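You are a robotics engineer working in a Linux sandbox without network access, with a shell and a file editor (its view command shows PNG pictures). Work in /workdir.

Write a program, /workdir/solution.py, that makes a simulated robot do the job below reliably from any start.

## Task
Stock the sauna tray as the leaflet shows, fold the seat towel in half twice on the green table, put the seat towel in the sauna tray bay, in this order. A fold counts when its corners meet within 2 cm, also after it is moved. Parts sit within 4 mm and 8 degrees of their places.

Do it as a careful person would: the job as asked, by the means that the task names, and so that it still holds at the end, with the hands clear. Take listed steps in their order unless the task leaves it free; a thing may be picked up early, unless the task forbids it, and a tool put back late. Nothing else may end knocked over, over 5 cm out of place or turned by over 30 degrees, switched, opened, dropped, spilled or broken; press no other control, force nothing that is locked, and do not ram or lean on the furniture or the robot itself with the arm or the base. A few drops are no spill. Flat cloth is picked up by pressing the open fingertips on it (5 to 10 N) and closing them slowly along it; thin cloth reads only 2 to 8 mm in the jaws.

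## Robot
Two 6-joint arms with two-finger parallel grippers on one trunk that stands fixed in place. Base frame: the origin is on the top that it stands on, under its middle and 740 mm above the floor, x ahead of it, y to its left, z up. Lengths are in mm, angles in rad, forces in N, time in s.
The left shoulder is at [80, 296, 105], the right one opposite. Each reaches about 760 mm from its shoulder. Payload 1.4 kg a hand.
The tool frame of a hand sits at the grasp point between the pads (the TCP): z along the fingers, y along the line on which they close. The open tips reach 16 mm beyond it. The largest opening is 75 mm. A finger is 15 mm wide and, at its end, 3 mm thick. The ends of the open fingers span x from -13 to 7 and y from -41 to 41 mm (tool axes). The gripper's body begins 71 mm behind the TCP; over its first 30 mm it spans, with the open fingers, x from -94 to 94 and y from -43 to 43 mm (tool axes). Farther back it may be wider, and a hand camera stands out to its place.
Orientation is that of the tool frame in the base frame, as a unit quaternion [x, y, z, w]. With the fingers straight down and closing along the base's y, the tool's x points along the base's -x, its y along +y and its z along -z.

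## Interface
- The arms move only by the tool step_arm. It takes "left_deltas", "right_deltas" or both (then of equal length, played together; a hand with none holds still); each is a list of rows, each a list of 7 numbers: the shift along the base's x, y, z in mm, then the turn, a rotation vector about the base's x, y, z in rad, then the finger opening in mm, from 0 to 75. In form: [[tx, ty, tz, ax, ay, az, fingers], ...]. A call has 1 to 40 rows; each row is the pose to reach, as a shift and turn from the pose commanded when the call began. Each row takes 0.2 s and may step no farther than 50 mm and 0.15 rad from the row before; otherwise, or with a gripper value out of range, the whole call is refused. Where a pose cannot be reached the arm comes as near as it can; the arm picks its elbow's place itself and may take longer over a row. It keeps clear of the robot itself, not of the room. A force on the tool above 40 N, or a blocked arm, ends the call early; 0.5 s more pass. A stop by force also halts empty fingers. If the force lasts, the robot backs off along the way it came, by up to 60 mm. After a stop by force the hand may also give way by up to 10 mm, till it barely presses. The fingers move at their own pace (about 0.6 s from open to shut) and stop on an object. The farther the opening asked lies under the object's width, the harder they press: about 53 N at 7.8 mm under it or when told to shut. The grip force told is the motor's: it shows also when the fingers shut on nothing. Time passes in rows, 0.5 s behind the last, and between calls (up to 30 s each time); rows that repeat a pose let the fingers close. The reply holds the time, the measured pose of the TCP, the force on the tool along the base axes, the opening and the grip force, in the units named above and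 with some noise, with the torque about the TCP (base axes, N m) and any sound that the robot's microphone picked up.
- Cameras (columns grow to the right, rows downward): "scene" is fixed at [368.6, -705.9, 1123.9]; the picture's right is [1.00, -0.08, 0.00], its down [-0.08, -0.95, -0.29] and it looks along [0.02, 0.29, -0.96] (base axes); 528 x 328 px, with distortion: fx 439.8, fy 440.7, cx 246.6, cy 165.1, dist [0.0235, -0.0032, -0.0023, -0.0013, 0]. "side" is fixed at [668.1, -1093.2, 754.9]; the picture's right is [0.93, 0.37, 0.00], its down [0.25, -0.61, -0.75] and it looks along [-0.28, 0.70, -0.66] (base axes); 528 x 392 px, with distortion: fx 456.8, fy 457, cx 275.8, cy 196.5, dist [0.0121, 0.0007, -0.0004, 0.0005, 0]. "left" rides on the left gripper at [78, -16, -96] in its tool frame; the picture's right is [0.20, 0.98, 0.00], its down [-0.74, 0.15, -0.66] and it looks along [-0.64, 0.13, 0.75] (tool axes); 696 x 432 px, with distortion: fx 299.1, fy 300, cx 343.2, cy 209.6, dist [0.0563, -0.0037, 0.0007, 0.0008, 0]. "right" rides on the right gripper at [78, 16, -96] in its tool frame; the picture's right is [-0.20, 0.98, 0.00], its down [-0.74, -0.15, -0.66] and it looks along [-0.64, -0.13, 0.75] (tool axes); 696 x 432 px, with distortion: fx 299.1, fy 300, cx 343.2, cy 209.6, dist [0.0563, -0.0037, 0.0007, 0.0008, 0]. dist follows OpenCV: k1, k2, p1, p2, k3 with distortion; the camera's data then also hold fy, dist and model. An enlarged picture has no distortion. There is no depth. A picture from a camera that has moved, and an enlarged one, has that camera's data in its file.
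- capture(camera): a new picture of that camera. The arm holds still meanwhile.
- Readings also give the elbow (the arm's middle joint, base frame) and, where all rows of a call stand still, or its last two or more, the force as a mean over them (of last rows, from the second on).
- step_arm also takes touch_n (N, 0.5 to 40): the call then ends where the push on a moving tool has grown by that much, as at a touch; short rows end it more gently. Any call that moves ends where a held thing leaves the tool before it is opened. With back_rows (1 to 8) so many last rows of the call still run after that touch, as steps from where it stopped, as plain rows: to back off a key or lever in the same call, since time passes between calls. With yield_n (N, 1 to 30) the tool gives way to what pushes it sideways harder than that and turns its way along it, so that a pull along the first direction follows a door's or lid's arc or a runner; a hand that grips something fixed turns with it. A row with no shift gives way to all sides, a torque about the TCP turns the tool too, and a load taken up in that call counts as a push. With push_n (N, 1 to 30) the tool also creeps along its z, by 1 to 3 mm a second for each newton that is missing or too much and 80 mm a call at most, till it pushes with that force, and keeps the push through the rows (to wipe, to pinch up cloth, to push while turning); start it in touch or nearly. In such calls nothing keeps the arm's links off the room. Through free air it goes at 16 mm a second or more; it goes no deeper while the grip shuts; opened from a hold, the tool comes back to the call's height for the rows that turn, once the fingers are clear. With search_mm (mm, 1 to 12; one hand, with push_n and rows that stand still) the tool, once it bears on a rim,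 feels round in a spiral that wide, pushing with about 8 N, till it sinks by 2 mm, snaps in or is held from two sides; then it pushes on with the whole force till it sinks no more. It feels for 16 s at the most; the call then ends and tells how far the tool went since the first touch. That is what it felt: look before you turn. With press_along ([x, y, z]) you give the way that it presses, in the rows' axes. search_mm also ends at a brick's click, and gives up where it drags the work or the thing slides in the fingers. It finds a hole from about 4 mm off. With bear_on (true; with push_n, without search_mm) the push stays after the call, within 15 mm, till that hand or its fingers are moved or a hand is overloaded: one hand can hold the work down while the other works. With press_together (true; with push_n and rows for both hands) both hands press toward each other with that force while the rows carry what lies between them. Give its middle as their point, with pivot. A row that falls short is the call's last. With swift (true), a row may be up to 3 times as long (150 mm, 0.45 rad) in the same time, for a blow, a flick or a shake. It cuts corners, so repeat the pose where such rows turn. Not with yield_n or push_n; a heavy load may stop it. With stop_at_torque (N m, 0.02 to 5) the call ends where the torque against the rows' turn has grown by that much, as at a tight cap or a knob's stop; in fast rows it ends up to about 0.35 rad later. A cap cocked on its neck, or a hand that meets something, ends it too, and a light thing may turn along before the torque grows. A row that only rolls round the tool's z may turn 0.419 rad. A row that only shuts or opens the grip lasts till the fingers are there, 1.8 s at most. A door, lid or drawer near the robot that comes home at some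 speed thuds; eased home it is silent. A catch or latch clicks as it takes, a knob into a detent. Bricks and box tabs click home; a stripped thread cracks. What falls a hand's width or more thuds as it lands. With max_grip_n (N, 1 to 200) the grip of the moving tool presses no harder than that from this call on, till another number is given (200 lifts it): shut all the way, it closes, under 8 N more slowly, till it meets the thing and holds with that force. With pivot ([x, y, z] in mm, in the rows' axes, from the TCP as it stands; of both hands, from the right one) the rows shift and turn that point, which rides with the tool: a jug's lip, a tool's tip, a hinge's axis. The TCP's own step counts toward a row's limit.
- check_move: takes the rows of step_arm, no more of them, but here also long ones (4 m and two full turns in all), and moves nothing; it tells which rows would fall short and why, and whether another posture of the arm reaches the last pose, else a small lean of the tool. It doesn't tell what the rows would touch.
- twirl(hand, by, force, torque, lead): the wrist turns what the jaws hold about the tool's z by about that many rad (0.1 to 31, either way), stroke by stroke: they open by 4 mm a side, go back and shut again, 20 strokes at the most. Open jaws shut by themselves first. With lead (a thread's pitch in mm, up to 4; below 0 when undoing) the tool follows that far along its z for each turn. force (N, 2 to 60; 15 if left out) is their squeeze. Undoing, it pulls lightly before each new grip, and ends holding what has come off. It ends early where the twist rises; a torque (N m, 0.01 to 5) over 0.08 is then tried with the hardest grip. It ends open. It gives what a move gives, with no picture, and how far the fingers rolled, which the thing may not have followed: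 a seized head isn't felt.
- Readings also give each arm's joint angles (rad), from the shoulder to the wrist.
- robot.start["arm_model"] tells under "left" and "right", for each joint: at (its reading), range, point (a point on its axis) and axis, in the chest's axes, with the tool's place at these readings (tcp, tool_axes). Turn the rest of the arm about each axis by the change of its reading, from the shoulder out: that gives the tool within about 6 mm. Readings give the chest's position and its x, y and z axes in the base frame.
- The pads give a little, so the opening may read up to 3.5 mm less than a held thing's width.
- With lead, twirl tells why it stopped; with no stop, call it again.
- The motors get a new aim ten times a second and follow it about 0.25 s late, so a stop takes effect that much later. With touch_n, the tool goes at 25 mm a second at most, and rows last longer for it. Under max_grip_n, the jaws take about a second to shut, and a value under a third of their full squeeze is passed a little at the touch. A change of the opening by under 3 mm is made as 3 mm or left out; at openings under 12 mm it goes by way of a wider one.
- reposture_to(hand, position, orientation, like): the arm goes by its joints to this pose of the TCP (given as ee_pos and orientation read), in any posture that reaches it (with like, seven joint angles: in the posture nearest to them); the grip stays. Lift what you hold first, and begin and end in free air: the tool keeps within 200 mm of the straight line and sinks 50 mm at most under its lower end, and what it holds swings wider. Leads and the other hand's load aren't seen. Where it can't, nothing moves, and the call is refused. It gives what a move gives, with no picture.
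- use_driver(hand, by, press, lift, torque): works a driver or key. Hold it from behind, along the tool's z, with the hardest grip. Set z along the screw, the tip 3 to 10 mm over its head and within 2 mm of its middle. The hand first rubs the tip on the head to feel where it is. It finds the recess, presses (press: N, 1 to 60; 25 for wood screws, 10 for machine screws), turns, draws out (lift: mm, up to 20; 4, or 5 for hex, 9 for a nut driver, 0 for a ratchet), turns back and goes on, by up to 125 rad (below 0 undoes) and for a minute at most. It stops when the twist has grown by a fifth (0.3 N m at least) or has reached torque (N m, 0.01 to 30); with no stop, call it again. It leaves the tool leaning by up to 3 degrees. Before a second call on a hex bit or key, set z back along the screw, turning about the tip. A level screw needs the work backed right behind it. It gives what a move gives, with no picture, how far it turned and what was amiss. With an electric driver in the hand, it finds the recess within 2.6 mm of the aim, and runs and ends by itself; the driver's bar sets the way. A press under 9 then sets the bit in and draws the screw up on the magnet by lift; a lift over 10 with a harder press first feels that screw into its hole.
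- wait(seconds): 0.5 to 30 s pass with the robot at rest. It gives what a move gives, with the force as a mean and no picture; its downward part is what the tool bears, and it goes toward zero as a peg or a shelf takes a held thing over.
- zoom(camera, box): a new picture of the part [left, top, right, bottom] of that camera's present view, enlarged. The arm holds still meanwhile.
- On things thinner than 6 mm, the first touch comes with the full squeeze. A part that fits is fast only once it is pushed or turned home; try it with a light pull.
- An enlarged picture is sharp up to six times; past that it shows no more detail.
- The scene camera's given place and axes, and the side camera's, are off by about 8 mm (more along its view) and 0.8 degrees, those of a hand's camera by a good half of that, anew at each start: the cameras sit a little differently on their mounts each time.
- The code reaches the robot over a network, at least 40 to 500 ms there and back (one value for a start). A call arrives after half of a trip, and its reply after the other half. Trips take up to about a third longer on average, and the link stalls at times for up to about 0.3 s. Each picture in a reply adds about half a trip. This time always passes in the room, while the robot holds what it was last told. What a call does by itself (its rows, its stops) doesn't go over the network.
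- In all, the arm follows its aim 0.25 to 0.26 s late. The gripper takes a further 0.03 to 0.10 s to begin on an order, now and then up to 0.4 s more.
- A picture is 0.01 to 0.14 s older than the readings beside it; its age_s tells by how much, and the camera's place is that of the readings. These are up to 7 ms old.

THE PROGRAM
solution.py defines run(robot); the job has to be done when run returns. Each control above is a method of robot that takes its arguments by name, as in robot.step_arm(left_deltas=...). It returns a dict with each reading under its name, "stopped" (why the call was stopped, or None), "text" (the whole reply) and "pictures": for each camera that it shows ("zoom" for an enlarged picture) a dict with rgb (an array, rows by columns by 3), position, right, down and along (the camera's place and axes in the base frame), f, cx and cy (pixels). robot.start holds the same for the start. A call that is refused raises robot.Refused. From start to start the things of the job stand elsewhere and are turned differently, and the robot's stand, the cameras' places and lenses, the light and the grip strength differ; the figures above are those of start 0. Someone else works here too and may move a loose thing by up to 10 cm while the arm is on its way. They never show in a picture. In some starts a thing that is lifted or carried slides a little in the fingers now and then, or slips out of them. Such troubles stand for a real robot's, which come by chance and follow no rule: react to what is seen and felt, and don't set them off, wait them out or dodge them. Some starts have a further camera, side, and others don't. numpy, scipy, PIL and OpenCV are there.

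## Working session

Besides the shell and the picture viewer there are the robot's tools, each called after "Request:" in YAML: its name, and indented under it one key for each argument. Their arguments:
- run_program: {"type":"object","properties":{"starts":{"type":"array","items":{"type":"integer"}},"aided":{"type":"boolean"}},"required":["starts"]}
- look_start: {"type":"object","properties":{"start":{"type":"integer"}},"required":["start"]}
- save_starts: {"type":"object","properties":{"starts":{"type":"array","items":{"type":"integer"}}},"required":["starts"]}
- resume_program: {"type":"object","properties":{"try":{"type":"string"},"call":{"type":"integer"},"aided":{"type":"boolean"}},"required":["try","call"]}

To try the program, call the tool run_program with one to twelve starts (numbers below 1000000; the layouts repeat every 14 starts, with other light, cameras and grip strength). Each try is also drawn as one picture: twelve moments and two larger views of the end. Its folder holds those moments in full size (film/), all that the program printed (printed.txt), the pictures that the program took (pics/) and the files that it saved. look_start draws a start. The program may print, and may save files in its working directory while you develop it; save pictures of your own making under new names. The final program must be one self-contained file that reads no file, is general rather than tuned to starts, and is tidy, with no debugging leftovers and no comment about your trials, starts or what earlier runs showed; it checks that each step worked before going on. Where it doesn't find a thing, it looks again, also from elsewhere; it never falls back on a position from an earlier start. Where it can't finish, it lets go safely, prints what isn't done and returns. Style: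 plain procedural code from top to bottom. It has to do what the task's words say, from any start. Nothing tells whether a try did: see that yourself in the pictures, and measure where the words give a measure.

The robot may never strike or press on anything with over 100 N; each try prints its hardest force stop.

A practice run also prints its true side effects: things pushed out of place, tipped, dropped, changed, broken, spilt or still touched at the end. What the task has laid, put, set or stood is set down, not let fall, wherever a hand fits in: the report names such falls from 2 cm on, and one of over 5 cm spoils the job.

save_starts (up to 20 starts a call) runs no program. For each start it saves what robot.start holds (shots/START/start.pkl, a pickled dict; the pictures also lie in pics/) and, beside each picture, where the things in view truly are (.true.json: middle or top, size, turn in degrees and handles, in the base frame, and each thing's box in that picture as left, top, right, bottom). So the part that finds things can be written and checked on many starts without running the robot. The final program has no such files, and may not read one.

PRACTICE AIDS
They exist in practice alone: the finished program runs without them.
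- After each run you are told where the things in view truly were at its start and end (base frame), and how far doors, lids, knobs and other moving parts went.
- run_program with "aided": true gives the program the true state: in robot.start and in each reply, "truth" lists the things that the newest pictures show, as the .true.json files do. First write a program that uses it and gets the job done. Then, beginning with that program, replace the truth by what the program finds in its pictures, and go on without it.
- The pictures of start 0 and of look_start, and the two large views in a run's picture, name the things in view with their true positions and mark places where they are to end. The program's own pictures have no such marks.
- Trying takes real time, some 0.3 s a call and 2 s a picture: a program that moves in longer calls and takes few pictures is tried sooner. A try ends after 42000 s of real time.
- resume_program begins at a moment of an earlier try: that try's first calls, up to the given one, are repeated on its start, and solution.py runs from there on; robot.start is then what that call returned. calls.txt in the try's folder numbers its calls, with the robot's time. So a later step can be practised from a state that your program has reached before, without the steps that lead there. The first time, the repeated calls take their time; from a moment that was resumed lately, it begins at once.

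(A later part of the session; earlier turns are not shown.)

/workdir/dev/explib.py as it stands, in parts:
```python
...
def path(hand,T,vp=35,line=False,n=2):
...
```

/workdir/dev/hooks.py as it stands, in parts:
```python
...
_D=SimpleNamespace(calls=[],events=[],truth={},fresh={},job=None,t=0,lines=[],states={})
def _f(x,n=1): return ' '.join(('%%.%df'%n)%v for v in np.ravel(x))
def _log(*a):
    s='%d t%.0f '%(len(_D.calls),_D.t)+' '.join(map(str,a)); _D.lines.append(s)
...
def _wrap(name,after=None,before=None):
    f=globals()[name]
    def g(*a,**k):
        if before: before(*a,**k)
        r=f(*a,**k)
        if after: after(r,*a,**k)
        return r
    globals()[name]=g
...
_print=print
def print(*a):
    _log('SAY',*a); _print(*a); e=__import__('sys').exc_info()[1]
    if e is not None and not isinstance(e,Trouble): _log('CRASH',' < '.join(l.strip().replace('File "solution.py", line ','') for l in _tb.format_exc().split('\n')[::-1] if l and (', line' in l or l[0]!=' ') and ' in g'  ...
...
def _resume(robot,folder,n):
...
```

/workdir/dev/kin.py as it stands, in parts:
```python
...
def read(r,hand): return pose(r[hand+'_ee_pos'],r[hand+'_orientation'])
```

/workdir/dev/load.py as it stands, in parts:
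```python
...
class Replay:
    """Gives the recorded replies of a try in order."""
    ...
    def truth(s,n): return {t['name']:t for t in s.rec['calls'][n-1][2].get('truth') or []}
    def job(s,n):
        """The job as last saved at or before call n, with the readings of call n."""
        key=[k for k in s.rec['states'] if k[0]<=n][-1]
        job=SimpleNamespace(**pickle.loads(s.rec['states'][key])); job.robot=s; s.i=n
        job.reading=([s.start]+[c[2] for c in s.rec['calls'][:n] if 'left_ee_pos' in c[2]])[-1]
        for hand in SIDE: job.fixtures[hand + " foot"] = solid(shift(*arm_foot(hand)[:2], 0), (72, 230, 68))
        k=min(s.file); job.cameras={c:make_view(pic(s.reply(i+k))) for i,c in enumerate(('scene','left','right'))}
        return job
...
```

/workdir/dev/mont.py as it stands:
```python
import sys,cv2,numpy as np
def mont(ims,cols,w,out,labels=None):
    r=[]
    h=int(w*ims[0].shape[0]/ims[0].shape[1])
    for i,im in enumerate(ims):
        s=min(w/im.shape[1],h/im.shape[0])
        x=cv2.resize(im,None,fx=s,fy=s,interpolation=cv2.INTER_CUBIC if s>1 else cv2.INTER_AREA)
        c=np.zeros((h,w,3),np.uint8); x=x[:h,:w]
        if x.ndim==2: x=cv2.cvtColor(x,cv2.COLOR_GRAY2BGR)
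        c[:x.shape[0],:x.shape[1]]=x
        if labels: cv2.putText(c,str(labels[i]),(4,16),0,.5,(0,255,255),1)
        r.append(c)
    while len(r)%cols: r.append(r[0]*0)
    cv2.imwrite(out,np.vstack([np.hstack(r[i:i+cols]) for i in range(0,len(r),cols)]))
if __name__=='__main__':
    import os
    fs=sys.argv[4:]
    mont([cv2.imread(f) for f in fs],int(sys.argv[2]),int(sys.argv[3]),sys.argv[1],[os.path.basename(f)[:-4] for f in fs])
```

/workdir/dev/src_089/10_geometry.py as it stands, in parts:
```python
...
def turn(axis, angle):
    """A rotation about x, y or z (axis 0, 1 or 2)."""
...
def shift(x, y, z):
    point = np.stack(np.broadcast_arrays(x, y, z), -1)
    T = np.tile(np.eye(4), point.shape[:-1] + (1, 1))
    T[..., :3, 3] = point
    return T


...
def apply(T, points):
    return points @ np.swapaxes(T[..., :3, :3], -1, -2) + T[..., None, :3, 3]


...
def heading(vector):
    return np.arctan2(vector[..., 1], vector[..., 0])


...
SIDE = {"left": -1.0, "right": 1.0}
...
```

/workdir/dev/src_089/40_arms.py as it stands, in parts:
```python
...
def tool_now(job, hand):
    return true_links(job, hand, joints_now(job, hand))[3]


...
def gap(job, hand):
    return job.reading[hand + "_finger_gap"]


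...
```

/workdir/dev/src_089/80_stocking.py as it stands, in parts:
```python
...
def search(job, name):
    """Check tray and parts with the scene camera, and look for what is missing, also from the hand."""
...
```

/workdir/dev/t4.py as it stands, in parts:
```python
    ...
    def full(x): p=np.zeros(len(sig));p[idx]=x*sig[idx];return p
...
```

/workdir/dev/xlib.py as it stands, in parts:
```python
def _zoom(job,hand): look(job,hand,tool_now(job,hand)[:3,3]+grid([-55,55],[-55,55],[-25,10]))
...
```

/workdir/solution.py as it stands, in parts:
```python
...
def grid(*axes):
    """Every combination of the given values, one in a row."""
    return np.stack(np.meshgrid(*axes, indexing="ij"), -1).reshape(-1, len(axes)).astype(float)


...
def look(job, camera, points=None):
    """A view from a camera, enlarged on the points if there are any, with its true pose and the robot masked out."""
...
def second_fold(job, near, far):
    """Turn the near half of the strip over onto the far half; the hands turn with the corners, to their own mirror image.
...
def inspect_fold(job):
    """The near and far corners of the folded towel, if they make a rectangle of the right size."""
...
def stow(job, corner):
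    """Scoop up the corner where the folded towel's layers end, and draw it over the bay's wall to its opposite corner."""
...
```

```bash
cd /workdir/dev && cat > t170.py <<'EOF'
exec(open('/workdir/dev/load.py').read())
import re,os
out=[]
for f in sorted(glob.glob('/workdir/runs/08[3-8]_*/log.txt')):
    name=f.split('/')[-2]; log=open(f).read().split('\n')
    ks=[i for i,l in enumerate(log) if 'STACK fold1' in l]
    if not ks or not os.path.exists(f[:-7]+'rec.pkl'): continue
    R=Replay(name); k=ks[0]
    ld=max(i for i in range(k) if 'LET_DOWN' in log[i]); n=int(log[ld].split()[0])
    try: job=R.job(n)
    except Exception as e:
        key=[q for q in R.rec['states'] if q[0]<=n][-1]; job=SimpleNamespace(**pickle.loads(R.rec['states'][key]))
        job.reading=[c[2] for c in R.rec['calls'][:n] if 'left_ee_pos' in c[2]][-1]
    B=job.bench; m=int(log[k].split()[0])
    C=apply(inv(B),np.array(R.truth(m)['seat towel']['own_corners']))
    G=R.truth(n).get('seat towel'); G=apply(inv(B),np.array(G['own_corners'])) if G else None
    row=dict(name=name)
    for h in SIDE:
        T=inv(B)@tool_now(job,h); tip=(T@shift(0,0,16))[:3,3]
        pair=np.argsort(norm(C[:,:2]-tip[:2],axis=1))[:2]
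        pi=max(i for i in range(ld) if 'PINCHED '+h in log[i]); ci=max(i for i in range(pi) if ' corner ' in log[i])
        top=int(re.search(r'true#(\d)',log[ci]).group(1)); 
        if top not in pair: print('odd',name); continue
        low=[p for p in pair if p!=top][0]
        # sighting error at the pick in the tool's horizontal axes
        pn=int(log[pi].split()[0]); job.reading=R.rec['calls'][pn-1][2]; P=tool_now(job,h); job.reading=[c[2] for c in R.rec['calls'][:n] if 'left_ee_pos' in c[2]][-1]
        e=np.array([float(x) for x in log[ci].split('err')[1].split()]); cn=int(log[ci].split()[0]); TC=np.array(R.truth(cn)['seat towel']['own_corners'][top])
        rot=turn(2,heading(T[:3,1])-heading(P[:3,1]))[:3,:3]
        lows=[l for l in log[pi:ld] if ' corner ' in l and 'true#%d'%low in l and 'square' in l]
        le=B[:3,:3].T@np.array([float(x) for x in lows[-1].split('err')[1].split()]) if lows else np.full(3,np.nan)
        row[h]=dict(off=C[top]-C[low],pick=rot@e,low=le,tip=tip-C[low]*[1,1,0],tab=rot@((P@shift(0,0,16))[:3,3]-TC*[1,1,0]),z0=TC[2],held=None if G is None else G[top]-tip,moved=None if G is None else C[low]-G[low],top=top,lowz=C[low][2],gap=gap(job,h))
    out.append(row); del R
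pickle.dump(out,open('/workdir/tmp/f1.pkl','wb'))
EOF
python t170.py; cat > t171.py <<'EOF'
import pickle,numpy as np
out=pickle.load(open('/workdir/tmp/f1.pkl','rb'))
f=lambda v:'   --   ' if v is None else ' '.join('%4.0f'%x for x in v)
for h in ('left','right'):
    print(h,'name top | off | pickerr z0 | lowerr lowz | tip-low | tab | tip-low-tab | held | moved | gap')
    for r in out:
        if h in r:
            d=r[h]; print(r['name'][:3]+r['name'][9:],d['top'],'|',f(d['off']),'|',f(d['pick'][:2]),'%3.0f'%d['z0'],'|',f(d['low'][:2]),'%3.0f'%d['lowz'],'|',f(d['tip']),'|',f(d['tab']),'|',f((d['tip']-d['tab'])[:2]),'|',f(d['held']),'|',f(None if d['moved'] is None else d['moved'][:2]),d['gap'])
EOF
python t171.py
```

```text
left name top | off | pickerr z0 | lowerr lowz | tip-low | tab | tip-low-tab | held | moved | gap
083174 0 |   17    3   11 |   -2    1   3 |    0   -5   8 |   31   23   18 |   16   25    2 |   15   -2 |   -0   -0    7 |    1   -1 2.4
083178 0 |   13    7   13 |   -1   -0   3 |   -4    3   3 |   30   28   18 |   17   22    1 |   13    6 |   -2   -3   12 |    0    0 2.4
083179 0 |   14    6    7 |    2    0   3 |    2   -5   8 |   35   22   17 |   23   23    2 |   12   -1 |   -5    3   10 |    0   -1 2.2
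083183 0 |   14    1    5 |   -1   -2   3 |   -5   -5  10 |   27   22   17 |   17   21    2 |   10    1 |    1   -1   13 |    1   -1 2.2
083184 0 |   17    2    8 |    2    1   7 |    5   -8   7 |   33   23   19 |   18   27    2 |   15   -3 |   -3    1   11 |    1    0 2.5
084181 0 |   12    6   11 |   -1    2   3 |   -1   -0   5 |   30   28   18 |   18   26    2 |   12    2 |   -3   -3    9 |    0   -1 2.3
084185 0 |   13    0    6 |   -1   -3   3 |   -1   -9  10 |   31   17   19 |   19   21    3 |   11   -3 |   -3    1   10 |    1   -1 2.5
084186 0 |   12    2    8 |    4   -5   3 |   -1  -11   7 |   30   15   20 |   23   18    3 |    8   -4 |   -1    6    9 |   -1    1 2.3
084187 0 |   15   -4   10 |   -2    2   3 |    3   -3   3 |   32   23   19 |   15   24    3 |   17   -1 |   -3   -1   12 |    0    0 2.5
084189 0 |   10    7   10 |   -1   -4   3 |   -2   -3   6 |   29   25   16 |   18   18    2 |   10    6 |   -3    1   11 |    0   -1 2.3
084191 0 |   18    1   15 |    1    4   3 |    1   -1   3 |   35   28   17 |   19   29    3 |   16   -1 |   -7    1   13 |    0    0 2.3
085188 0 |   11   -3    8 |   -3   -1   3 |   -5   -3   9 |   26   24   19 |   16   23    1 |   10    1 |   -0   -1   12 |    0    0 2.3
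085190 0 |   13   -3    3 |   -6    1   3 |   -3   -5  10 |   25   24   19 |   12   26    2 |   14   -2 |    0   -5   14 |    1    0 2.3
085192 0 |   13   -2    7 |   -1    3   3 |   -2   -1   8 |   29   23   18 |   20   25    2 |   10   -2 |   -4   -2   13 |    1    0 2.4
085193 3 |   15    3   10 |    1    2   3 |    2   -1   3 |   36   21   19 |   23   22    2 |   13   -0 |   -3   -1    5 |    0    0 2.4
085194 0 |   12    3   12 |    1   -1   3 |   -2   -1   3 |   32   23   19 |   21   22    1 |   11    1 |   -3    1   15 |   -1    1 2.4
085200 0 |    9    2    5 |   -0   -1   3 |   -2   -7   9 |   27   20   18 |   18   22    3 |    8   -2 |   -2    2   11 |    0    0 2.4
085201 3 |   17   -5    9 |   -5   -2   5 |   -0   -7   8 |   32   16   18 |   17   20    1 |   15   -4 |   -3   -0   14 |    1    0 2.4
086197 0 |   11    4   15 |   -1    2   5 |   -3    1   5 |   27   27   18 |   18   24    2 |    9    3 |   -2   -0   12 |    0    0 2.3
086203 0 |    9    3    7 |   -1   -1   3 |   -2   -2   8 |   29   23   20 |   20   23    3 |    9    0 |   -1   -1   11 |   -1    1 2.4
086205 0 |   16    0   17 |   -2    5   3 |    5    1   3 |   32   26   19 |   15   28    3 |   17   -2 |   -4   -6    1 |    0    0 2.5
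086207 0 |   11    9   12 |    2   -0   3 |   -1   -0   3 |   26   26   19 |   22   23    2 |    4    3 |   -3   -0   12 |    1    0 2.6
086208 0 |    9    2   11 |   -2   -1   3 |   -3   -1   3 |   24   25   18 |   16   23    2 |    8    3 |   -1   -1   11 |    1    0 2.4
087198 0 |    9    3    8 |    4   -4   6 |    1  -12   8 |   27   16   19 |   22   21    1 |    4   -5 |   -2    4   10 |    1   -1 2.5
087199 0 |   11    2    4 |   -5   -3   3 |   -7   -3  10 |   23   24   18 |   14   21    2 |    9    3 |    4   -2   13 |   -1    1 2.3
087202 0 |   11   -1    7 |   -3    1   3 |   -5   -4   9 |   27   23   18 |   16   27    2 |   10   -3 |    0   -2   12 |   -1    1 2.5
087210 3 |   16   -5   14 |    3   -0  12 |   -0   -2   3 |   37   18   21 |   26   17    2 |   11    1 |  -12   12   15 |    0    0 2.7
087229 0 |    5    3    7 |    0    4  10 |   -1   -0   9 |   27   26   20 |   18   28    2 |    9   -2 |   -6   -3   11 |    1    0 2.3
087243 0 |   10   -1    7 |   -1    0   5 |   -4   -3  10 |   26   25   19 |   18   23    1 |    8    1 |   -2   -1   14 |   -1   -0 2.3
088195 0 |   14    3    5 |    2    1   3 |   -1   -5  10 |   29   23   18 |   20   24    2 |    9   -1 |   -3   -1   12 |    1    0 2.4
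088206 0 |   10    7   12 |   -1    2   3 |   -4    1   3 |   26   26   18 |   18   25    2 |    8    2 |   -2   -1   10 |    1    0 2.5
088211 0 |   12    6   12 |   -0    2   3 |   -3    2   3 |   28   29   19 |   19   24    3 |    9    4 |   -3   -3   13 |    0    0 2.4
088214 0 |   13    3    7 |    2   -1   4 |    1   -5   6 |   30   22   18 |   21   23    2 |    9   -1 |   -3    1   12 |    1   -1 2.5
088219 0 |   11    0    4 |   -7    5   3 |   -5    1  10 |   25   28   17 |   12   28    2 |   13    0 |   -0   -7   11 |    1   -1 2.5
088221 0 |   12    6   10 |    4   -0   3 |    0   -4   5 |   32   24   18 |   22   23    2 |   10    1 |   -4    1   14 |   -1   -0 2.5
088222 3 |   14   -6   13 |   -1    1   5 |   -0   -2   3 |   34   22   18 |   19   25    2 |   15   -3 |   -3   -0   11 |   -1    1 2.5
088224 1 |    7    1    4 |    0    3   3 |   -2    1   7 |   31   24   17 |   22   24    1 |    8   -0 |    1   -4    1 |    0    0 2.9
088257 0 |   16    3   13 |   -0    2   3 |    1    3   3 |   32   28   19 |   18   25    2 |   14    3 |   -4    0   12 |    0    0 2.5
right name top | off | pickerr z0 | lowerr lowz | tip-low | tab | tip-low-tab | held | moved | gap
083174 1 |   14    5    3 |   -4   -1   3 |    1   -3   3 |   -5   20   18 |  -29   18    2 |   25    2 |   13    1    9 |    0    0 2.4
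083178 1 |   11    5    4 |   -6    1   3 |   -1    2   3 |   -8   23   18 |  -29   19    3 |   20    3 |   15   -2    7 |    0    0 2.4
083179 1 |   13    3    4 |    2   -2   3 |    2   -6   3 |   -3   13   19 |  -24   12    2 |   20    1 |   13    6    9 |    0    0 2.2
083183 1 |   12    5    2 |   -4    1   3 |   -2    1   3 |   -8   20   18 |  -30   20    3 |   22    1 |   15   -0    5 |    0    0 2.2
083184 1 |   13    7    3 |   -2   -1   3 |    1   -1   3 |   -5   17   20 |  -27   18    3 |   22   -1 |   14    2    9 |    0    0 2.2
084181 1 |    9    4    4 |   -3    0   3 |    3   -1   3 |   -5   19   19 |  -28   19    1 |   22    0 |   12    2    9 |    0    0 2.3
084185 1 |   12    4    3 |   -5   -1   3 |   -2    0   3 |   -9   21   19 |  -28   18    3 |   19    2 |   17    0    6 |    0    0 2.5
084186 1 |   13    3    2 |    1   -1   3 |    4   -5   3 |   -5   14   20 |  -24   15    3 |   19   -1 |   13    4    3 |    0    0 2.3
084187 1 |    9    3    1 |   -2   -1   3 |    1   -2   3 |   -8   19   21 |  -27   18    3 |   19    1 |   15    1    3 |    0    0 2.5
084189 1 |    9    3    5 |   -2    1   3 |    1   -2   3 |   -6   19   20 |  -26   19    3 |   20    0 |   12    1    5 |    0    0 2.3
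084191 1 |   12    6    0 |   -7    4   3 |    3    3   3 |   -7   21   18 |  -31   22   -0 |   24   -0 |   13   -1    3 |    0    0 2.6
085188 1 |   13    5    4 |   -3   -2   3 |    1   -2   3 |   -6   17   20 |  -27   18    2 |   21   -1 |   18    2   15 |    0    0 2.3
085190 1 |   15    6    0 |   -4   -0   3 |    1   -0   3 |   -6   19   19 |  -34   18    6 |   27    0 |   16    2   -1 |    0    0 2.3
085192 1 |   12    4    4 |   -4    2   3 |    0    0   3 |   -7   19   20 |  -29   20    3 |   22   -1 |   14    0    8 |    0    0 2.4
085193 2 |    8    3    5 |    3   -3   3 |   -1   -4   3 |   -9   13   18 |  -21   16    1 |   12   -3 |   16    5    6 |    0    0 2.4
085194 1 |    9    0    5 |   -1   -1   3 |   -0   -3   3 |   -7   14   21 |  -27   16    2 |   20   -2 |   14    3    8 |    0    0 2.4
085200 1 |   11    4    1 |    2   -0   3 |    4   -3   3 |   -4   14   19 |  -23   19    3 |   19   -5 |    9    5   -0 |    0    0 2.6
085201 2 |    8    3    4 |   -3   -1   3 |    1    2   4 |   -7   18   20 |  -28   18    2 |   21    0 |   18    0   12 |    1    0 2.4
086197 1 |    7   -1    5 |   -4    1   3 |   -0   -0   3 |  -12   14   19 |  -31   16    2 |   19   -1 |   16    1    8 |    0    0 2.3
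086203 1 |    9   -0    6 |   -2    2   3 |    4   -0   3 |   -8   17   20 |  -27   19    4 |   19   -1 |   15   -0    5 |    0    0 2.4
086205 1 |    8   -0    3 |   -4    2   3 |    2    4   3 |  -11   18   19 |  -31   19    1 |   20   -1 |   13   -1    3 |    0    0 2.5
086207 1 |    8    5    1 |    1   -2   3 |   -1   -2   3 |  -12   13   18 |  -25   17    2 |   13   -4 |   14    4    4 |    0    0 2.6
086208 1 |    8    5    3 |    0   -4   3 |   -1    0   3 |  -14   17   19 |  -26   13    1 |   12    5 |   14    1   -2 |    0    0 2.6
087198 1 |    8    1    5 |   -1   -1   3 |   -1   -1   3 |  -10   17   19 |  -25   14    2 |   15    2 |   13    2    7 |    0    0 2.5
087199 1 |   11    5    2 |   -2   -2   3 |   -0   -0   3 |   -7   18   18 |  -26   17    4 |   19    0 |   15    1    1 |   -1   -0 2.3
087202 1 |   11   -2    5 |   -2   -2   3 |    0   -2   3 |   -8   13   21 |  -29   14    3 |   20   -1 |   16    2    7 |    0    0 2.5
087210 2 |   11    2    5 |    1   -0   3 |    1   -0   3 |  -10   13   18 |  -29   16    2 |   19   -2 |   16    3    8 |    1    0 2.4
087229 1 |    8    4    3 |   -2    0   3 |    3   -0   3 |   -7   14   18 |  -28   16    2 |   22   -2 |   10    4    4 |    0    0 2.5
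087243 1 |   10    2    5 |   -2   -0   3 |    1    1   3 |   -8   17   18 |  -29   21    3 |   21   -4 |   12    1   12 |    0    0 2.3
088195 1 |   11    5    0 |   -4    0   3 |    3   -1   3 |   -8   16   18 |  -30   18    1 |   22   -3 |   13    2    4 |    0    0 2.4
088206 1 |    9    1    3 |   -5    2   3 |   -1    1   3 |   -9   17   19 |  -29   21    2 |   20   -4 |   13   -1    2 |    0    0 2.5
088211 1 |    8    4    3 |   -4    3   3 |   -2    2   3 |   -8   19   19 |  -28   22    2 |   19   -4 |   13   -0    3 |    0    0 2.4
088214 1 |   12    4    3 |    1   -1   3 |    4   -5   3 |   -5   17   20 |  -25   16    4 |   20    1 |   13    4    6 |    0    0 2.5
088219 1 |   11   -1    1 |   -3   -0   3 |   -3    4   3 |  -10   23   19 |  -28   18    2 |   18    5 |   11   -3    4 |    0    0 2.7
088221 1 |    9    0    6 |    1   -1   3 |    3   -3   3 |   -6   14   18 |  -24   17    1 |   19   -3 |   12    4    8 |    0    0 2.5
088222 2 |   10    2    6 |   -1   -1   3 |    0    0   3 |   -7   17   19 |  -28   18    2 |   22   -1 |   14    1    4 |   -1   -0 2.3
088224 0 |    8   -3    6 |    5   -2   4 |   -0   -2   3 |   -5   11   17 |  -21   16    2 |   15   -4 |    9    2    8 |   -1   -0 2.4
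088257 1 |    9    5    3 |   -2    0   3 |    2   -1   3 |   -8   14   18 |  -26   16    2 |   18   -2 |    7    3    0 |    0    0 2.5
```

```bash
cd /workdir && cat > dev/t172.py <<'EOF'
# last pictures of unaided runs, rectified about the packet's corner
exec(open('/workdir/dev/load.py').read())
ims=[];labs=[]
for name in sys.argv[1:]:
    fs=sorted(glob.glob('/workdir/runs/%s/pics/*.png'%name),key=lambda f:int(f.split('/')[-1].split('_')[0]))
    rights=[f for f in fs if f.endswith('right.png')]; zooms=[f for f in fs if f.endswith('zoom.png')]
    for f,box in ((rights[-5],(150,30,450,270)),(zooms[-3],None),(rights[-1],(220,0,480,208)),(zooms[-1],'bay')):
        im=cv2.imread(f); d=json.load(open(f[:-4]+'.json'))
        if box is None:
            hsv=im.astype(int); m=((hsv[...,0]-hsv[...,2])>30)&(hsv[...,0]>80); m[:60]=0; m[:,400:]=0; ys,xs=np.nonzero(m); x,y=int(np.percentile(xs,98)),int(np.percentile(ys,3)); box=(x-70,max(y-40,0),x+40,y+48)
        elif box=='bay':
            p=np.array([535,-580,20.])-d['position']; x,y=[int(d['f']*p@d[k]/(p@d['along'])+d[c]) for k,c in (('right','cx'),('down','cy'))]; box=(x-70,y-30,x+30,y+50)
        ims.append(im[box[1]:box[3],box[0]:box[2]]); labs.append(name[9:]+' '+f.split('/')[-1][:-4])
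mont(ims,4,400,'/workdir/tmp/m.png',labs)
EOF
cat runs/090_start321/pics/533_zoom.json; python dev/t172.py 090_start321 089_start313 089_start308 090_start317
```

```text
{"position": [249.1, -248.4, 1195.9], "right": [-0.4383, -0.8988, 0.0], "down": [-0.8823, 0.4302, -0.1908], "along": [0.1715, -0.0836, -0.9816], "f": 817.9, "cx": 177.2, "cy": 241.3, "age_s": 0.02}
```

View /workdir/tmp/m.png

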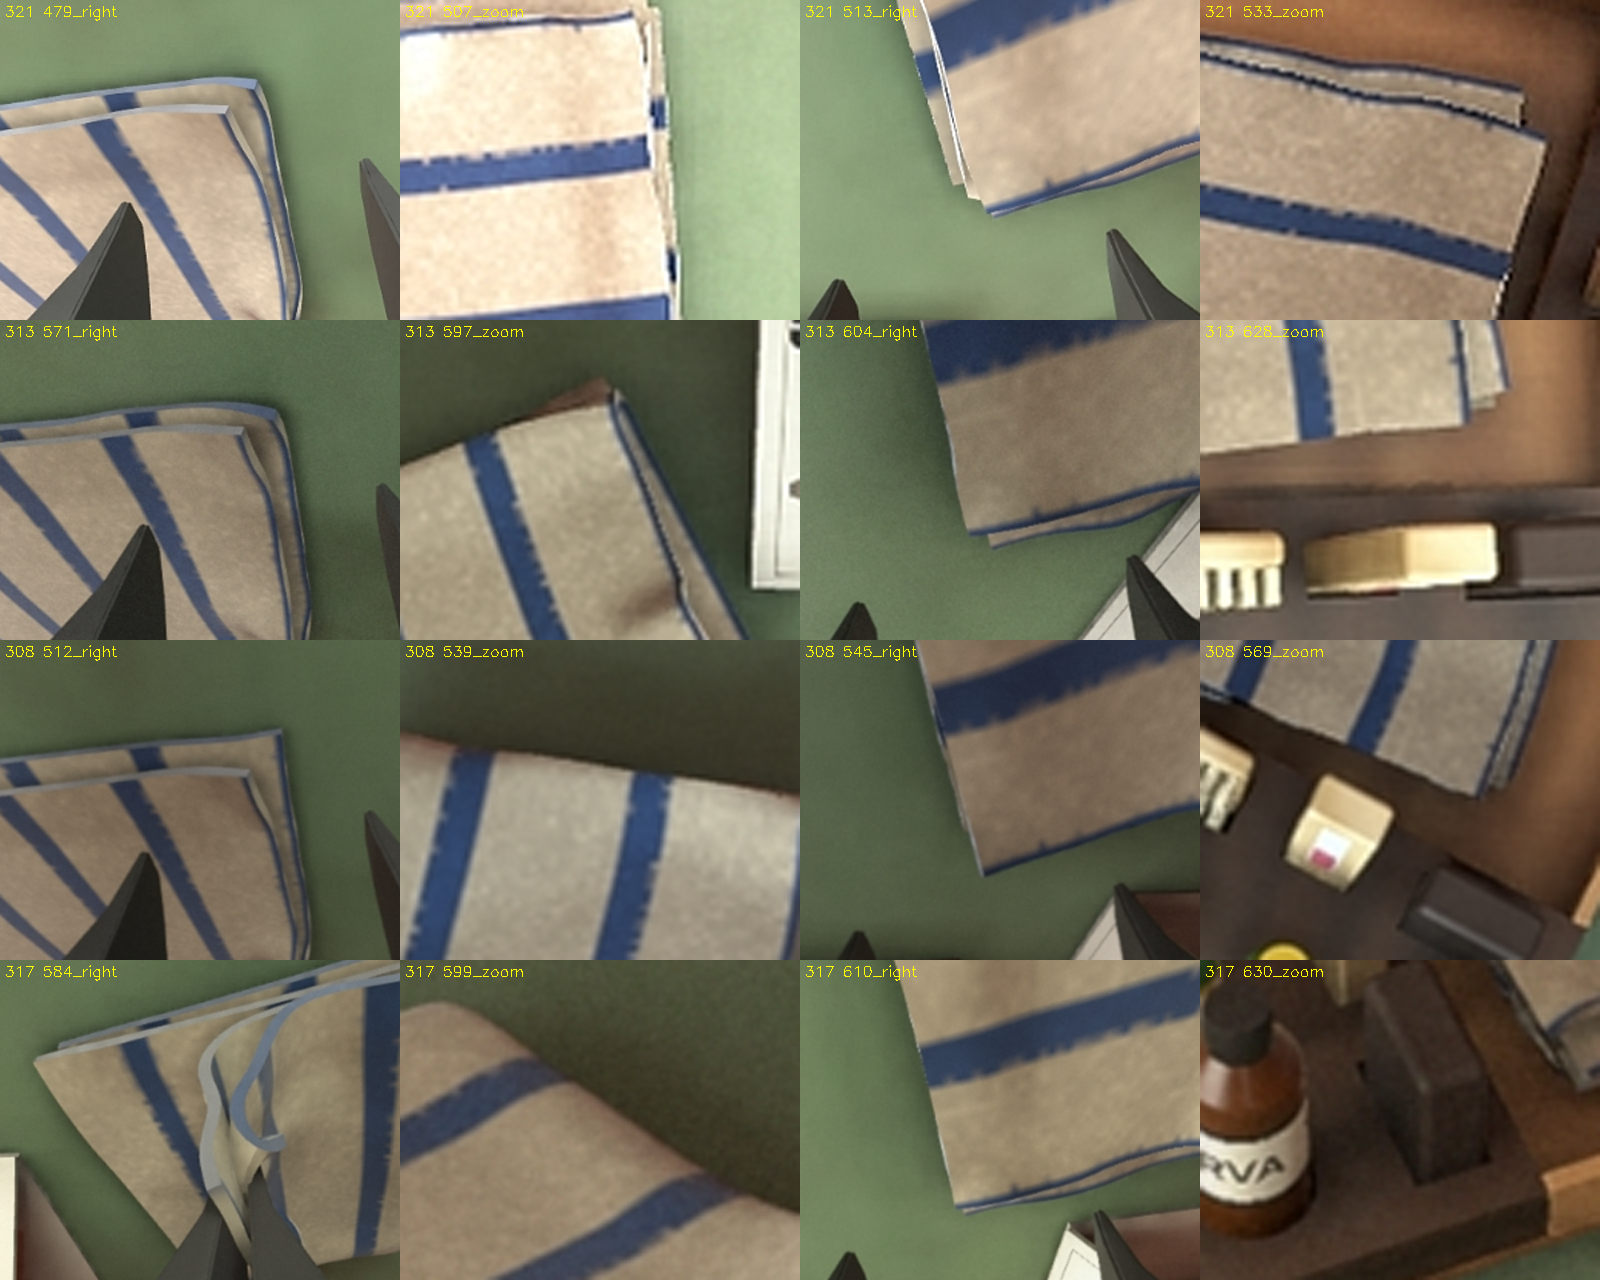

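```bash
cd /workdir/dev && cat hooks.py | cut -c1-220; echo ----; cat build.sh; echo ----; cat x12.py | cut -c1-200; grep -n "BAY_\|TRAY_SIZE\|TRAY_FLOOR\|^PRESS\|TIP_LENGTH =" src/*.py | head -12; sed -n 460,470p ../runs/086_start207/calls.txt; grep -n "^46[0-9] " ../runs/086_start207/log.txt | cut -c1-130
```

```text
# ================= dev hooks
import pickle as _pk, time as _tm, traceback as _tb, functools as _ft
_NAMES={'pumice stone':'pumice stone','nail brush':'nail brush','soap':'tar soap bar','sand timer':'sauna sand timer','tar bottle':'tar shampoo bottle','birch bottle':'birch scent bottle','honey bottle':'sauna honey bott
_D=SimpleNamespace(calls=[],events=[],truth={},fresh={},job=None,t=0,lines=[],states={})
def _f(x,n=1): return ' '.join(('%%.%df'%n)%v for v in np.ravel(x))
def _log(*a):
    s='%d t%.0f '%(len(_D.calls),_D.t)+' '.join(map(str,a)); _D.lines.append(s)
def _trim():
    try:
        import ctypes; ctypes.CDLL(None).malloc_trim(0)
    except Exception: pass
class _Robot:
    def __init__(s,robot): s.robot=robot; s.start=robot.start; s.Refused=robot.Refused
    def __getattr__(s,name):
        def call(**kw):
            _trim()
            r=getattr(s.robot,name)(**kw)
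            keep={k:v for k,v in r.items() if k!='pictures'}
            keep['pictures']={c:{k:v for k,v in p.items() if k!='rgb'} for c,p in (r.get('pictures') or {}).items()}
            _D.calls.append((name,kw,keep)); _D.t=r.get('t',_D.t)
            if r.get('truth') is not None and r.get('pictures'):
                _D.fresh={t['name']:t for t in r['truth']}; _D.truth.update(_D.fresh)
            if name=='step_arm':
                opts={k:v for k,v in kw.items() if 'deltas' not in k and k!='press_along'}
                for h in SIDE:
                    if h+'_deltas' in kw:
                        _log('  step',h[0],len(kw[h+'_deltas']),'d',_f(kw[h+'_deltas'][-1][:3]),'at',_f(r[h+'_ee_pos'],0),'F',_f(r[h+'_force'],0),'gap',r[h+'_finger_gap'],r[h+'_grasp_force'],opts or '',(r['stopped'] or '
            return r
        return call
def _name(thing): return 'tray' if thing is TRAY else 'leaflet' if thing is LEAFLET else [n for n,p in PARTS.items() if p is thing][0]
def _wrap(name,after=None,before=None):
    f=globals()[name]
    def g(*a,**k):
        if before: before(*a,**k)
        r=f(*a,**k)
        if after: after(r,*a,**k)
        return r
    globals()[name]=g
def _after_look(v,job,camera,points=None): v.call=len(_D.calls); v.camera=camera; _D.events.append(('look',v.call,camera,v.pose.copy(),v.scale,np.packbits(v.hidden)))
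def _after_locate(r,view,thing,expected,doubt):
    n=_name(thing); t=_D.fresh.get(_NAMES.get(n,'sauna tray' if n=='tray' else '')); err=''
    if t: err='err '+_f(middle_of(thing,r.pose)-t['centre'])
    d=to_vector(inv(expected)@r.pose)
    _D.events.append(('locate',view.call,n,expected,doubt,r,np.packbits(view.hidden),view.floor))
    _log('  locate',view.call,view.camera,n,'col %.2f share %.2f'%(r.colour,r.share),'moved',_f(d[:3]),'|',_f(np.degrees(d[3:])),err)
_wrap('look',_after_look); _wrap('locate',_after_locate)
_wrap('fit_edges',lambda r,view,thing,*a: setattr(_D,'share',r[2]))
def _after_fit(r,job,s,hand='right'): _log(' fit','share %.2f'%_D.share,hand,r[1],len(s),_f(np.degrees(job.arms[hand].errors[:6])),'|',_f(job.arms[hand].errors[6:12]),'tray',_f(r[0][:2,3]))
_wrap('fit_arm',_after_fit)
def _after_plan(p,job,name):
    G=p.grasp; _log('PLAN',p.name,'pocket' if p.pocket else 'relay','%.0f t%d h%d w%d'%(p.score,np.degrees(np.arctan2(-G[2,0],-G[2,2])),G[2,3],p.width))
_wrap('plan_step',_after_plan)
def _after_tray(r,job):
    _D.events.append(('tray',len(_D.calls),r)); name=job.load and job.load.name
    if name: _log(' tray',_f((r-job.tray)[:3,3]),'foot',_f((inv(r@shift(*PARTS[name].pocket,30))@load_pose(job))[:3,3]),'tilt',_f(np.degrees(to_vector(inv(r)@load_pose(job))[3:])))
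_wrap('see_tray',_after_tray)
def _before_held(job,*a,**k): _D.held=job.load.held.copy()
def _after_held(view,job,*a,**k):
    view=SimpleNamespace(call=len(_D.calls))
    name=job.load.name; pose=load_pose(job); t=_D.fresh.get(_NAMES[name]); d=to_vector(job.load.held@inv(_D.held))
    _D.events.append(('locate',view.call,name,tool_now(job,'right')@_D.held,None,SimpleNamespace(pose=pose)))
    _log('  held',view.call,name,'moved',_f(d[:3]),'|',_f(np.degrees(d[3:])),'err',_f(middle_of(PARTS[name],pose)-t['centre']) if t else '')
_wrap('see_load',_after_held,_before_held)
_D.tip=None
def _before_tip(job,seat,side): _D.tip=job.tray@seat; _D.trace=[]; _D.held0=job.load.held.copy()
def _after_tip(r,job,seat,side):
    _log('TIP',job.load.name,_f(side[:2]),'depth %.1f'%r,'dz %.1f'%((load_pose(job)-tool_now(job,'right')@_D.held0)[2,3]),'|'.join(_D.trace[-4:])); _D.tip=None
_wrap('tip_in',_after_tip,_before_tip)
def _after_play(r,job,*a,**k):
    if _D.tip is not None and job.load: _D.trace.append(_f((inv(_D.tip)@load_pose(job))[:3,3]*[1,1,-1]+[0,0,25],0)+' F%.0f'%job.reading['right_force'][2]+('*' if r else ''))
_wrap('play',_after_play)
_wrap('seat_merits',lambda r,job,name,tray:_log('seated',name,_f(r,2)))
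_print=print
def print(*a):
    _log('SAY',*a); _print(*a); e=__import__('sys').exc_info()[1]
    if e is not None and not isinstance(e,Trouble): _log('CRASH',' < '.join(l.strip().replace('File "solution.py", line ','') for l in _tb.format_exc().split('\n')[::-1] if l and (', line' in l or l[0]!=' ') and ' in g' 
def _snap(label):
    def f(job,*a,**k):
        _log(label.upper(),*[x for x in a if isinstance(x,str)])
        _D.states[len(_D.calls),label]=_pk.dumps({k:v for k,v in vars(job).items() if k not in('robot','cameras','reading')})
    return f
for _n in ('survey','calibrate','stock','look_over','take','set_down','insert','let_go','find_parts','recover'): _wrap(_n,before=_snap(_n))
_wrap('match_arms',lambda r,job,s:_log('match',r,_f(np.degrees(job.arms['left'].errors[:6])),'|',_f(job.arms['left'].errors[6:12])))
def _towel():
    t=_D.fresh.get('seat towel')
    return 'TRUE '+' | '.join(_f(c,0) for c in t['own_corners'])+' open %s'%t.get('lies_open') if t and 'own_corners' in t else ''
def _after_outline(edge,job,views,*a):
    hand=' '.join('%s%d'%(v.camera[0],v.call) for v in views)
    _D.events.append(('outline',len(_D.calls),edge)); _log(' outline',hand,len(edge),_towel())
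_wrap('towel_outline',_after_outline)
def _after_corner(c,edge,*a):
    _D.events.append(('corner',len(_D.calls),c)); t=_D.fresh.get('seat towel'); err=''
    if t and 'own_corners' in t:
        d=c.point-np.array(t['own_corners']); i=norm(d,axis=1).argmin(); err='true#%d err %s'%(i,_f(d[i]))
    _log(' corner',_f(c.point[:2],0),'square' if c.square else 'BLUNT','%.0f'%np.degrees(np.arccos(c.edges[0]@c.edges[1])),'runs',c.runs,err)
_wrap('farthest',_after_corner); _wrap('tips_of',lambda r,e:[_after_corner(c,e) for c in r[:6]])
def _peek(job,label='',at=(290,-20,0),size=330):
    look(job,'scene',grid([at[0]-size,at[0]+size],[at[1]-size,at[1]+size],[0])); _log('PEEK',label,_towel())
for _n in ('pinch','release','take_tip','place_frames','spread','stretch','lay_out','let_down','first_fold','second_fold','smooth_fold','inspect_fold','stow','fold_towel','prepare_desk','free_hands'):
    if _n in globals(): _wrap(_n,before=_snap(_n))
_wrap('pinch',lambda r,job,p:_log('PINCHED',p.hand,gap(job,p.hand),_f((tool_now(job,p.hand)-p.poses[-1])[:3,3]),'yaw %.0f'%np.degrees(heading(p.poses[-1][:3,1])-np.pi/2),'lean %.0f'%np.degrees(np.arccos(min(1,-p.poses[-1
_wrap('find_mount',lambda r,job,h:_log('MOUNT',h,'share %.2f'%_D.share,_f(job.arms[h].mount[:3,3])))
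_wrap('begin',lambda job,robot: setattr(_D,'job',job))
def _resume(robot,folder,n):
    rec=_pk.load(open('/workdir/runs/'+folder+'/rec.pkl','rb'))
    key=[k for k in rec['states'] if k[0]<=n][-1]
    job=SimpleNamespace(**_pk.loads(rec['states'][key])); job.robot=robot; _D.job=job
    _D.calls+=[('old',{},{'pictures':{}})]*n; _D.states[n,'resume']=rec['states'][key]
    job.cameras={c:make_view(robot.capture(camera=c)['pictures'][c]) for c in ('scene','left','right')}
    import glob
    for i,c in enumerate(job.cameras):
        p=dict(rec['calls'][i][2]['pictures'][c],rgb=cv2.imread(glob.glob('/workdir/runs/%s/pics/%03d_%s.png'%(folder,i+1,c))[0])[:,:,::-1]); job.cameras[c].green=make_view(p).green
    job.reading=robot.wait(seconds=0.5)
    for h in SIDE: job.arms[h].opening=0 if job.reading[h+'_grasp_force']>10 else min(75,job.reading[h+'_finger_gap'])
    return job
_run0=run
def run(robot):
    t0=_tm.process_time()
    try: globals().get("_main",_run0)(_Robot(robot))
    except Exception:
        _log('CRASH',' < '.join(l.strip().replace('File "solution.py", line ','') for l in _tb.format_exc().split('\n')[::-1] if l and (', line' in l or l[0]!=' ') and ' in g' not in l)); _print(_tb.format_exc().strip().
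    _log('END cpu %.0f rss %d'%(_tm.process_time()-t0,__import__('resource').getrusage(0).ru_maxrss/1024),len(_D.job.stocked)); _print(_D.lines[-1])
    open('log.txt','w').write('\n'.join(_D.lines)+'\n')
    _pk.dump({'start':{k:v for k,v in robot.start.items() if k!='pictures'},'calls':_D.calls,'events':_D.events,'states':_D.states},open('rec.pkl','wb'))
----
#!/bin/sh
# build.sh [extra files]: sources + hooks + extras -> solution.py
cd /workdir; cat dev/src/*.py dev/hooks.py "$@" > solution.py; python -c "import ast;ast.parse(open('solution.py').read())"
----

def _rock(job,hand,tip,yaw,depth):
    hs=[]
    for pleat in (9,-2.7,9,-2.7):
        plan=plan_pinches(job,hand,tip,[yaw],depth,0,pleat)[0]
        press_down(job,hand,plan.poses[0],plan.openings[0])
        tips=apply(tool_now(job,hand),np.array([[0,s*plan.openings[0]/2,16] for s in (1,-1)]))
        hs.append(tips[:,2].min()); _print('  rock',hand,pleat,_f(tips[:,2],1),'F',_f(job.reading[hand+'_force'],0))
    return hs[1]-hs[0]
def take_tip(job, hand, tip, yaw, sheets=1):
    for depth in np.array([26, 33, 40]) + 5 * tip.layers:
        tip = closer_look(job, hand, tip, yaw)
        plan = plan_pinches(job, hand, tip, yaw + YAW_PLAY, depth)[0]
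        t=_rock(job,hand,tip,plan.yaw,depth); _print('PILE',hand,'%.1f'%t,'square',tip.square)
        plan = plan_pinches(job, hand, tip, plan.yaw + YAW_PLAY, depth, 0, np.clip(t-2.2,0,9))[0]
        pinch(job, plan); _print('gap',gap(job,hand))
        if holds_cloth(job, hand, sheets):
            job.arms[hand].sheets = sheets
            return plan
        release(job, hand)
    raise Trouble("the fingers missed the towel")
def _main(robot):
    job=_auto(robot); place_frames(job)
    for edge in islice(towel_outlines(job), 2): pass
    plans = choose_pinches(job, edge)
    for plan in plans:
        take_tip(job, plan.hand, plan.tip, plan.yaw)
    lay_out(job, [plan.hand for plan in plans])
    for edge in islice(towel_outlines(job), 1):
        corners = corners_of(edge, job.desk, -1)
        _print('corners',[(c.square,c.runs) for c in corners.values()],span(corners))
src/20_things.py:109:TRAY_SIZE, TRAY_FLOOR, BAY_SIZE, BAY_MIDDLE = (270.0, 360.0, 30.0), 5.0, (256.0, 235.0), (0.0, 55.5)
src/20_things.py:127:    width, depth, top = TRAY_SIZE
src/20_things.py:128:    rows = [edge_rectangle(0, 0, top, width, depth, 8), edge_rectangle(*BAY_MIDDLE, top, *BAY_SIZE, 8)]
src/20_things.py:138:TRAY = box_thing(TRAY_SIZE, 0, lambda x, y, z: "insert" if y < -62 else "tray", 25)
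src/30_vision.py:85:    hide(floor, apply(tray, grid(*np.outer(BAY_SIZE, [-0.5, 0.5]), [TRAY_FLOOR]) + [*BAY_MIDDLE, 0]))
src/50_planning.py:21:    return job.tray @ shift(*PARTS[name].pocket, TRAY_FLOOR)
src/50_planning.py:26:    width, depth, top = TRAY_SIZE
src/50_planning.py:27:    wall, block = (width - BAY_SIZE[0]) / 2, depth / 2 + BAY_MIDDLE[1] - BAY_SIZE[1] / 2
src/50_planning.py:36:    in_bay = (abs(flat - BAY_MIDDLE) < np.array(BAY_SIZE) / 2).all(-1)
src/50_planning.py:37:    return np.where(in_bay, TRAY_FLOOR, TRAY_SIZE[2] * (abs(flat) < np.array(TRAY_SIZE[:2]) / 2).all(-1))
src/50_planning.py:86:        floor = np.minimum(ground(job, whole[:, 0]), TRAY_FLOOR)
src/60_survey.py:153:    return merit(found) - 0.2 * (ground(job, middle_of(part, found.pose)) > TRAY_FLOOR) - 0.2 * clash
460 790.4 s step_arm
461 791.8 s step_arm
462 795.6 s step_arm
463 800.2 s step_arm
464 803.6 s step_arm
465 803.7 s capture
466 803.9 s zoom
467 804.2 s zoom
468 804.3 s capture
469 804.6 s zoom
470 811.1 s step_arm
886:460 t790   step r 11 d 52.3 -19.1 -5.8 at 477 -186 41 F -2 -0 -1 gap 26.0 0.1  
887:461 t792   step r 4 d -0.3 -0.1 50.0 at 480 -186 90 F -3 0 0 gap 26.0 0.0  
888:461 t792 INSPECT_FOLD
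889:462 t796   step l 16 d -342.5 211.0 179.3 at 168 198 287 F 1 0 1 gap 44.5 0.0  
890:463 t800   step r 20 d -283.2 -488.1 149.9 at 197 -673 239 F -0 0 -1 gap 26.0 0.0  
891:464 t804   step r 14 d -365.5 117.5 92.4 at -169 -558 330 F -1 0 0 gap 26.0 0.1  
892:466 t804  outline s466 359 TRUE 470 -210 14 | 464 -215 5 | 455 -217 3 | 461 -212 27 open 0.27
893:466 t804  corner 388 19 square 93 runs [190 194] true#3 err -73.2 230.5 -7.0
894:466 t804  corner 306 -168 square 91 runs [208 186] true#2 err -148.8 49.1 17.0
895:466 t804  corner 531 -43 square 94 runs [206 178] true#0 err 60.9 166.8 6.0
896:466 t804  corner 470 -226 square 87 runs [196 216] true#0 err -0.4 -16.1 6.0
897:466 t804 SIDES 156 173 204 193
898:466 t804 STACK fold2 -6 -6 3 | 2 -1 5 | 6 6 14 | -2 1 27 max 17
899:467 t804 PEEK  TRUE 470 -210 14 | 464 -215 5 | 455 -217 3 | 461 -212 27 open 0.27
900:467 t804 STOW
901:469 t804   locate 469 scene tray col 0.79 share 0.86 moved -5.0 2.5 -0.0 | -0.2 -0.2 -0.4 
902:469 t804 TAKE_TIP right
```

```bash
cd /workdir && cp solution.py dev/final_090.py && cat > dev/ylib.py <<'EOF'

_D.order=[2,1,0,3]
def _state(job,label,frame=None,cam='right'):
    if cam=='right': _zoom(job,'right')
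    else: look(job,'scene',np.mean(_D.truth['seat towel']['own_corners'],0)+grid([-120,120],[-120,120],[0]))
    t=_D.fresh.get('seat towel')
    if not t: return
    if frame is None: frame=turn(2,heading(tool_now(job,'right')[:3,1])-np.pi/2)
    C=np.array(t['own_corners'])[_D.order]; c=(C-C.mean(0))@frame[:3,:3]; c[:,2]=C[:,2]
    s='%-10s'%label+' | '.join(' '.join('%3.0f'%v for v in x) for x in c)+'  L2-L1 %3.0f %3.0f  L3-L4 %3.0f %3.0f'%(*(c[1]-c[0])[:2],*(c[2]-c[3])[:2])+'  max %.0f'%norm(c[:,None,:2]-c[:,:2],axis=2).max()+' at '+_f(C.mean(0)[:2],0)
    _log('STATE',s); _print(len(_D.calls),s)
EOF
cat > dev/y1.py <<'EOF'

def _main(robot):
    job=_resume(robot,'086_start207',420); job.folds=1
    second_fold(job,*inspect_fold(job)); job.folds=2
    corner=inspect_fold(job)[1]['right']; _state(job,'fold2',job.bench,'scene')
    for n in ('press_down','pinch','move_edge','let_down'): _wrap(n,lambda r,job,*a,n=n,**k:_state(job,n))
    stow(job,corner); _state(job,'bay',job.tray,'scene')
EOF
sh dev/build.sh dev/xlib.py dev/ylib.py dev/y1.py
```

```text
(no output)
```

Request:
resume_program:
  try: "086_start207"
  call: 420
  aided: true

```text
start 207: the program ran to its end; ended at 864 s after 91 calls; force stops 0; side effects: none; picture: runs/091_start207/film.png
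truly, at the start (base frame, mm): tar shampoo bottle middle [280.0, -460.0, 57.0], turned -133.0 degrees; lotion bottle middle [419.0, -204.0, 52.0], turned -52.0 degrees; birch scent bottle middle [304.0, -328.0, 49.0], turned 95.0 degrees; sauna honey bottle middle [175.0, -342.0, 40.0], turned 51.0 degrees; tar soap bar middle [350.0, -264.0, 35.0], turned -135.0 degrees; sauna sand timer middle [374.0, -346.0, 9.0], turned -49.0 degrees; nail brush middle [199.0, -427.0, 43.0], turned -88.0 degrees; pumice stone middle [234.0, -389.0, 38.0], turned -64.0 degrees; seat towel middle [276.0, -142.0, 21.0], its own corners [[243.0, -131.0, 3.0], [152.0, -144.0, 4.0], [249.0, -253.0, 4.0], [352.0, -19.0, 3.0]], 28% lying open; green table top [375.0, -191.0, 0.0], turned -45.0 degrees; sauna tray bay top [541.0, -463.0, 5.0], turned -45.0 degrees; sauna tray middle [502.0, -502.0, 15.0], turned -45.0 degrees
truly, at the end (base frame, mm): tar shampoo bottle middle [466.0, -675.0, 63.0], turned -149.0 degrees; lotion bottle middle [331.0, -539.0, 58.0], turned -84.0 degrees; birch scent bottle middle [422.0, -628.0, 55.0], turned -26.0 degrees; sauna honey bottle middle [376.0, -585.0, 46.0], turned -39.0 degrees; tar soap bar middle [505.0, -630.0, 41.0], turned 135.0 degrees; sauna sand timer middle [459.0, -583.0, 71.0], turned -45.0 degrees; nail brush middle [418.0, -540.0, 49.0], turned -45.0 degrees; pumice stone middle [373.0, -496.0, 44.0], turned -45.0 degrees; seat towel middle [527.0, -453.0, 18.0], its own corners [[536.0, -577.0, 19.0], [535.0, -580.0, 13.0], [524.0, -573.0, 9.0], [525.0, -576.0, 32.0]], 26% lying open; green table top [375.0, -191.0, 0.0], turned -45.0 degrees; sauna tray bay top [541.0, -463.0, 5.0], turned -45.0 degrees
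473 fold2      -4  -5   3 |   4   0   5 |   4   4  13 |  -4   0  31  L2-L1   8   5  L3-L4   8   4  max 12 at 460 -214
483 press_down -4  -6   3 |   4  -1   4 |   5   4  16 |  -5   3  34  L2-L1   8   5  L3-L4   9   1  max 13 at 460 -212
487 pinch       0  14   8 |   6   2  13 |   2  -7  41 |  -7  -9  54  L2-L1   5 -12  L3-L4   9   2  max 24 at 474 -181
489 move_edge  -1  13  30 |   5   1  35 |   3  -6  64 |  -6  -8  77  L2-L1   6 -12  L3-L4   9   2  max 22 at 461 -192
492 move_edge  -5  -0  75 |   3  -8  77 |   5   2 116 |  -3   7 126  L2-L1   7  -8  L3-L4   9  -5  max 17 at 543 -477
494 move_edge  -5  -0  23 |   3  -8  26 |   5   1  64 |  -3   6  75  L2-L1   8  -8  L3-L4   8  -5  max 15 at 548 -540
498 let_down   -7  -1   9 |   6   1  13 |   5   3  19 |  -4  -3  31  L2-L1  13   2  L3-L4   9   6  max 13 at 529 -576
505 press_down -5  -1   9 |   8   1  14 |   4   3  27 |  -7  -3  30  L2-L1  13   2  L3-L4  11   6  max 15 at 528 -575
511 bay        -7  -2   9 |   6   1  13 |   5   4  19 |  -4  -3  32  L2-L1  13   3  L3-L4   8   7  max 13 at 530 -576
511 t863 END cpu 7 rss 212 8
```

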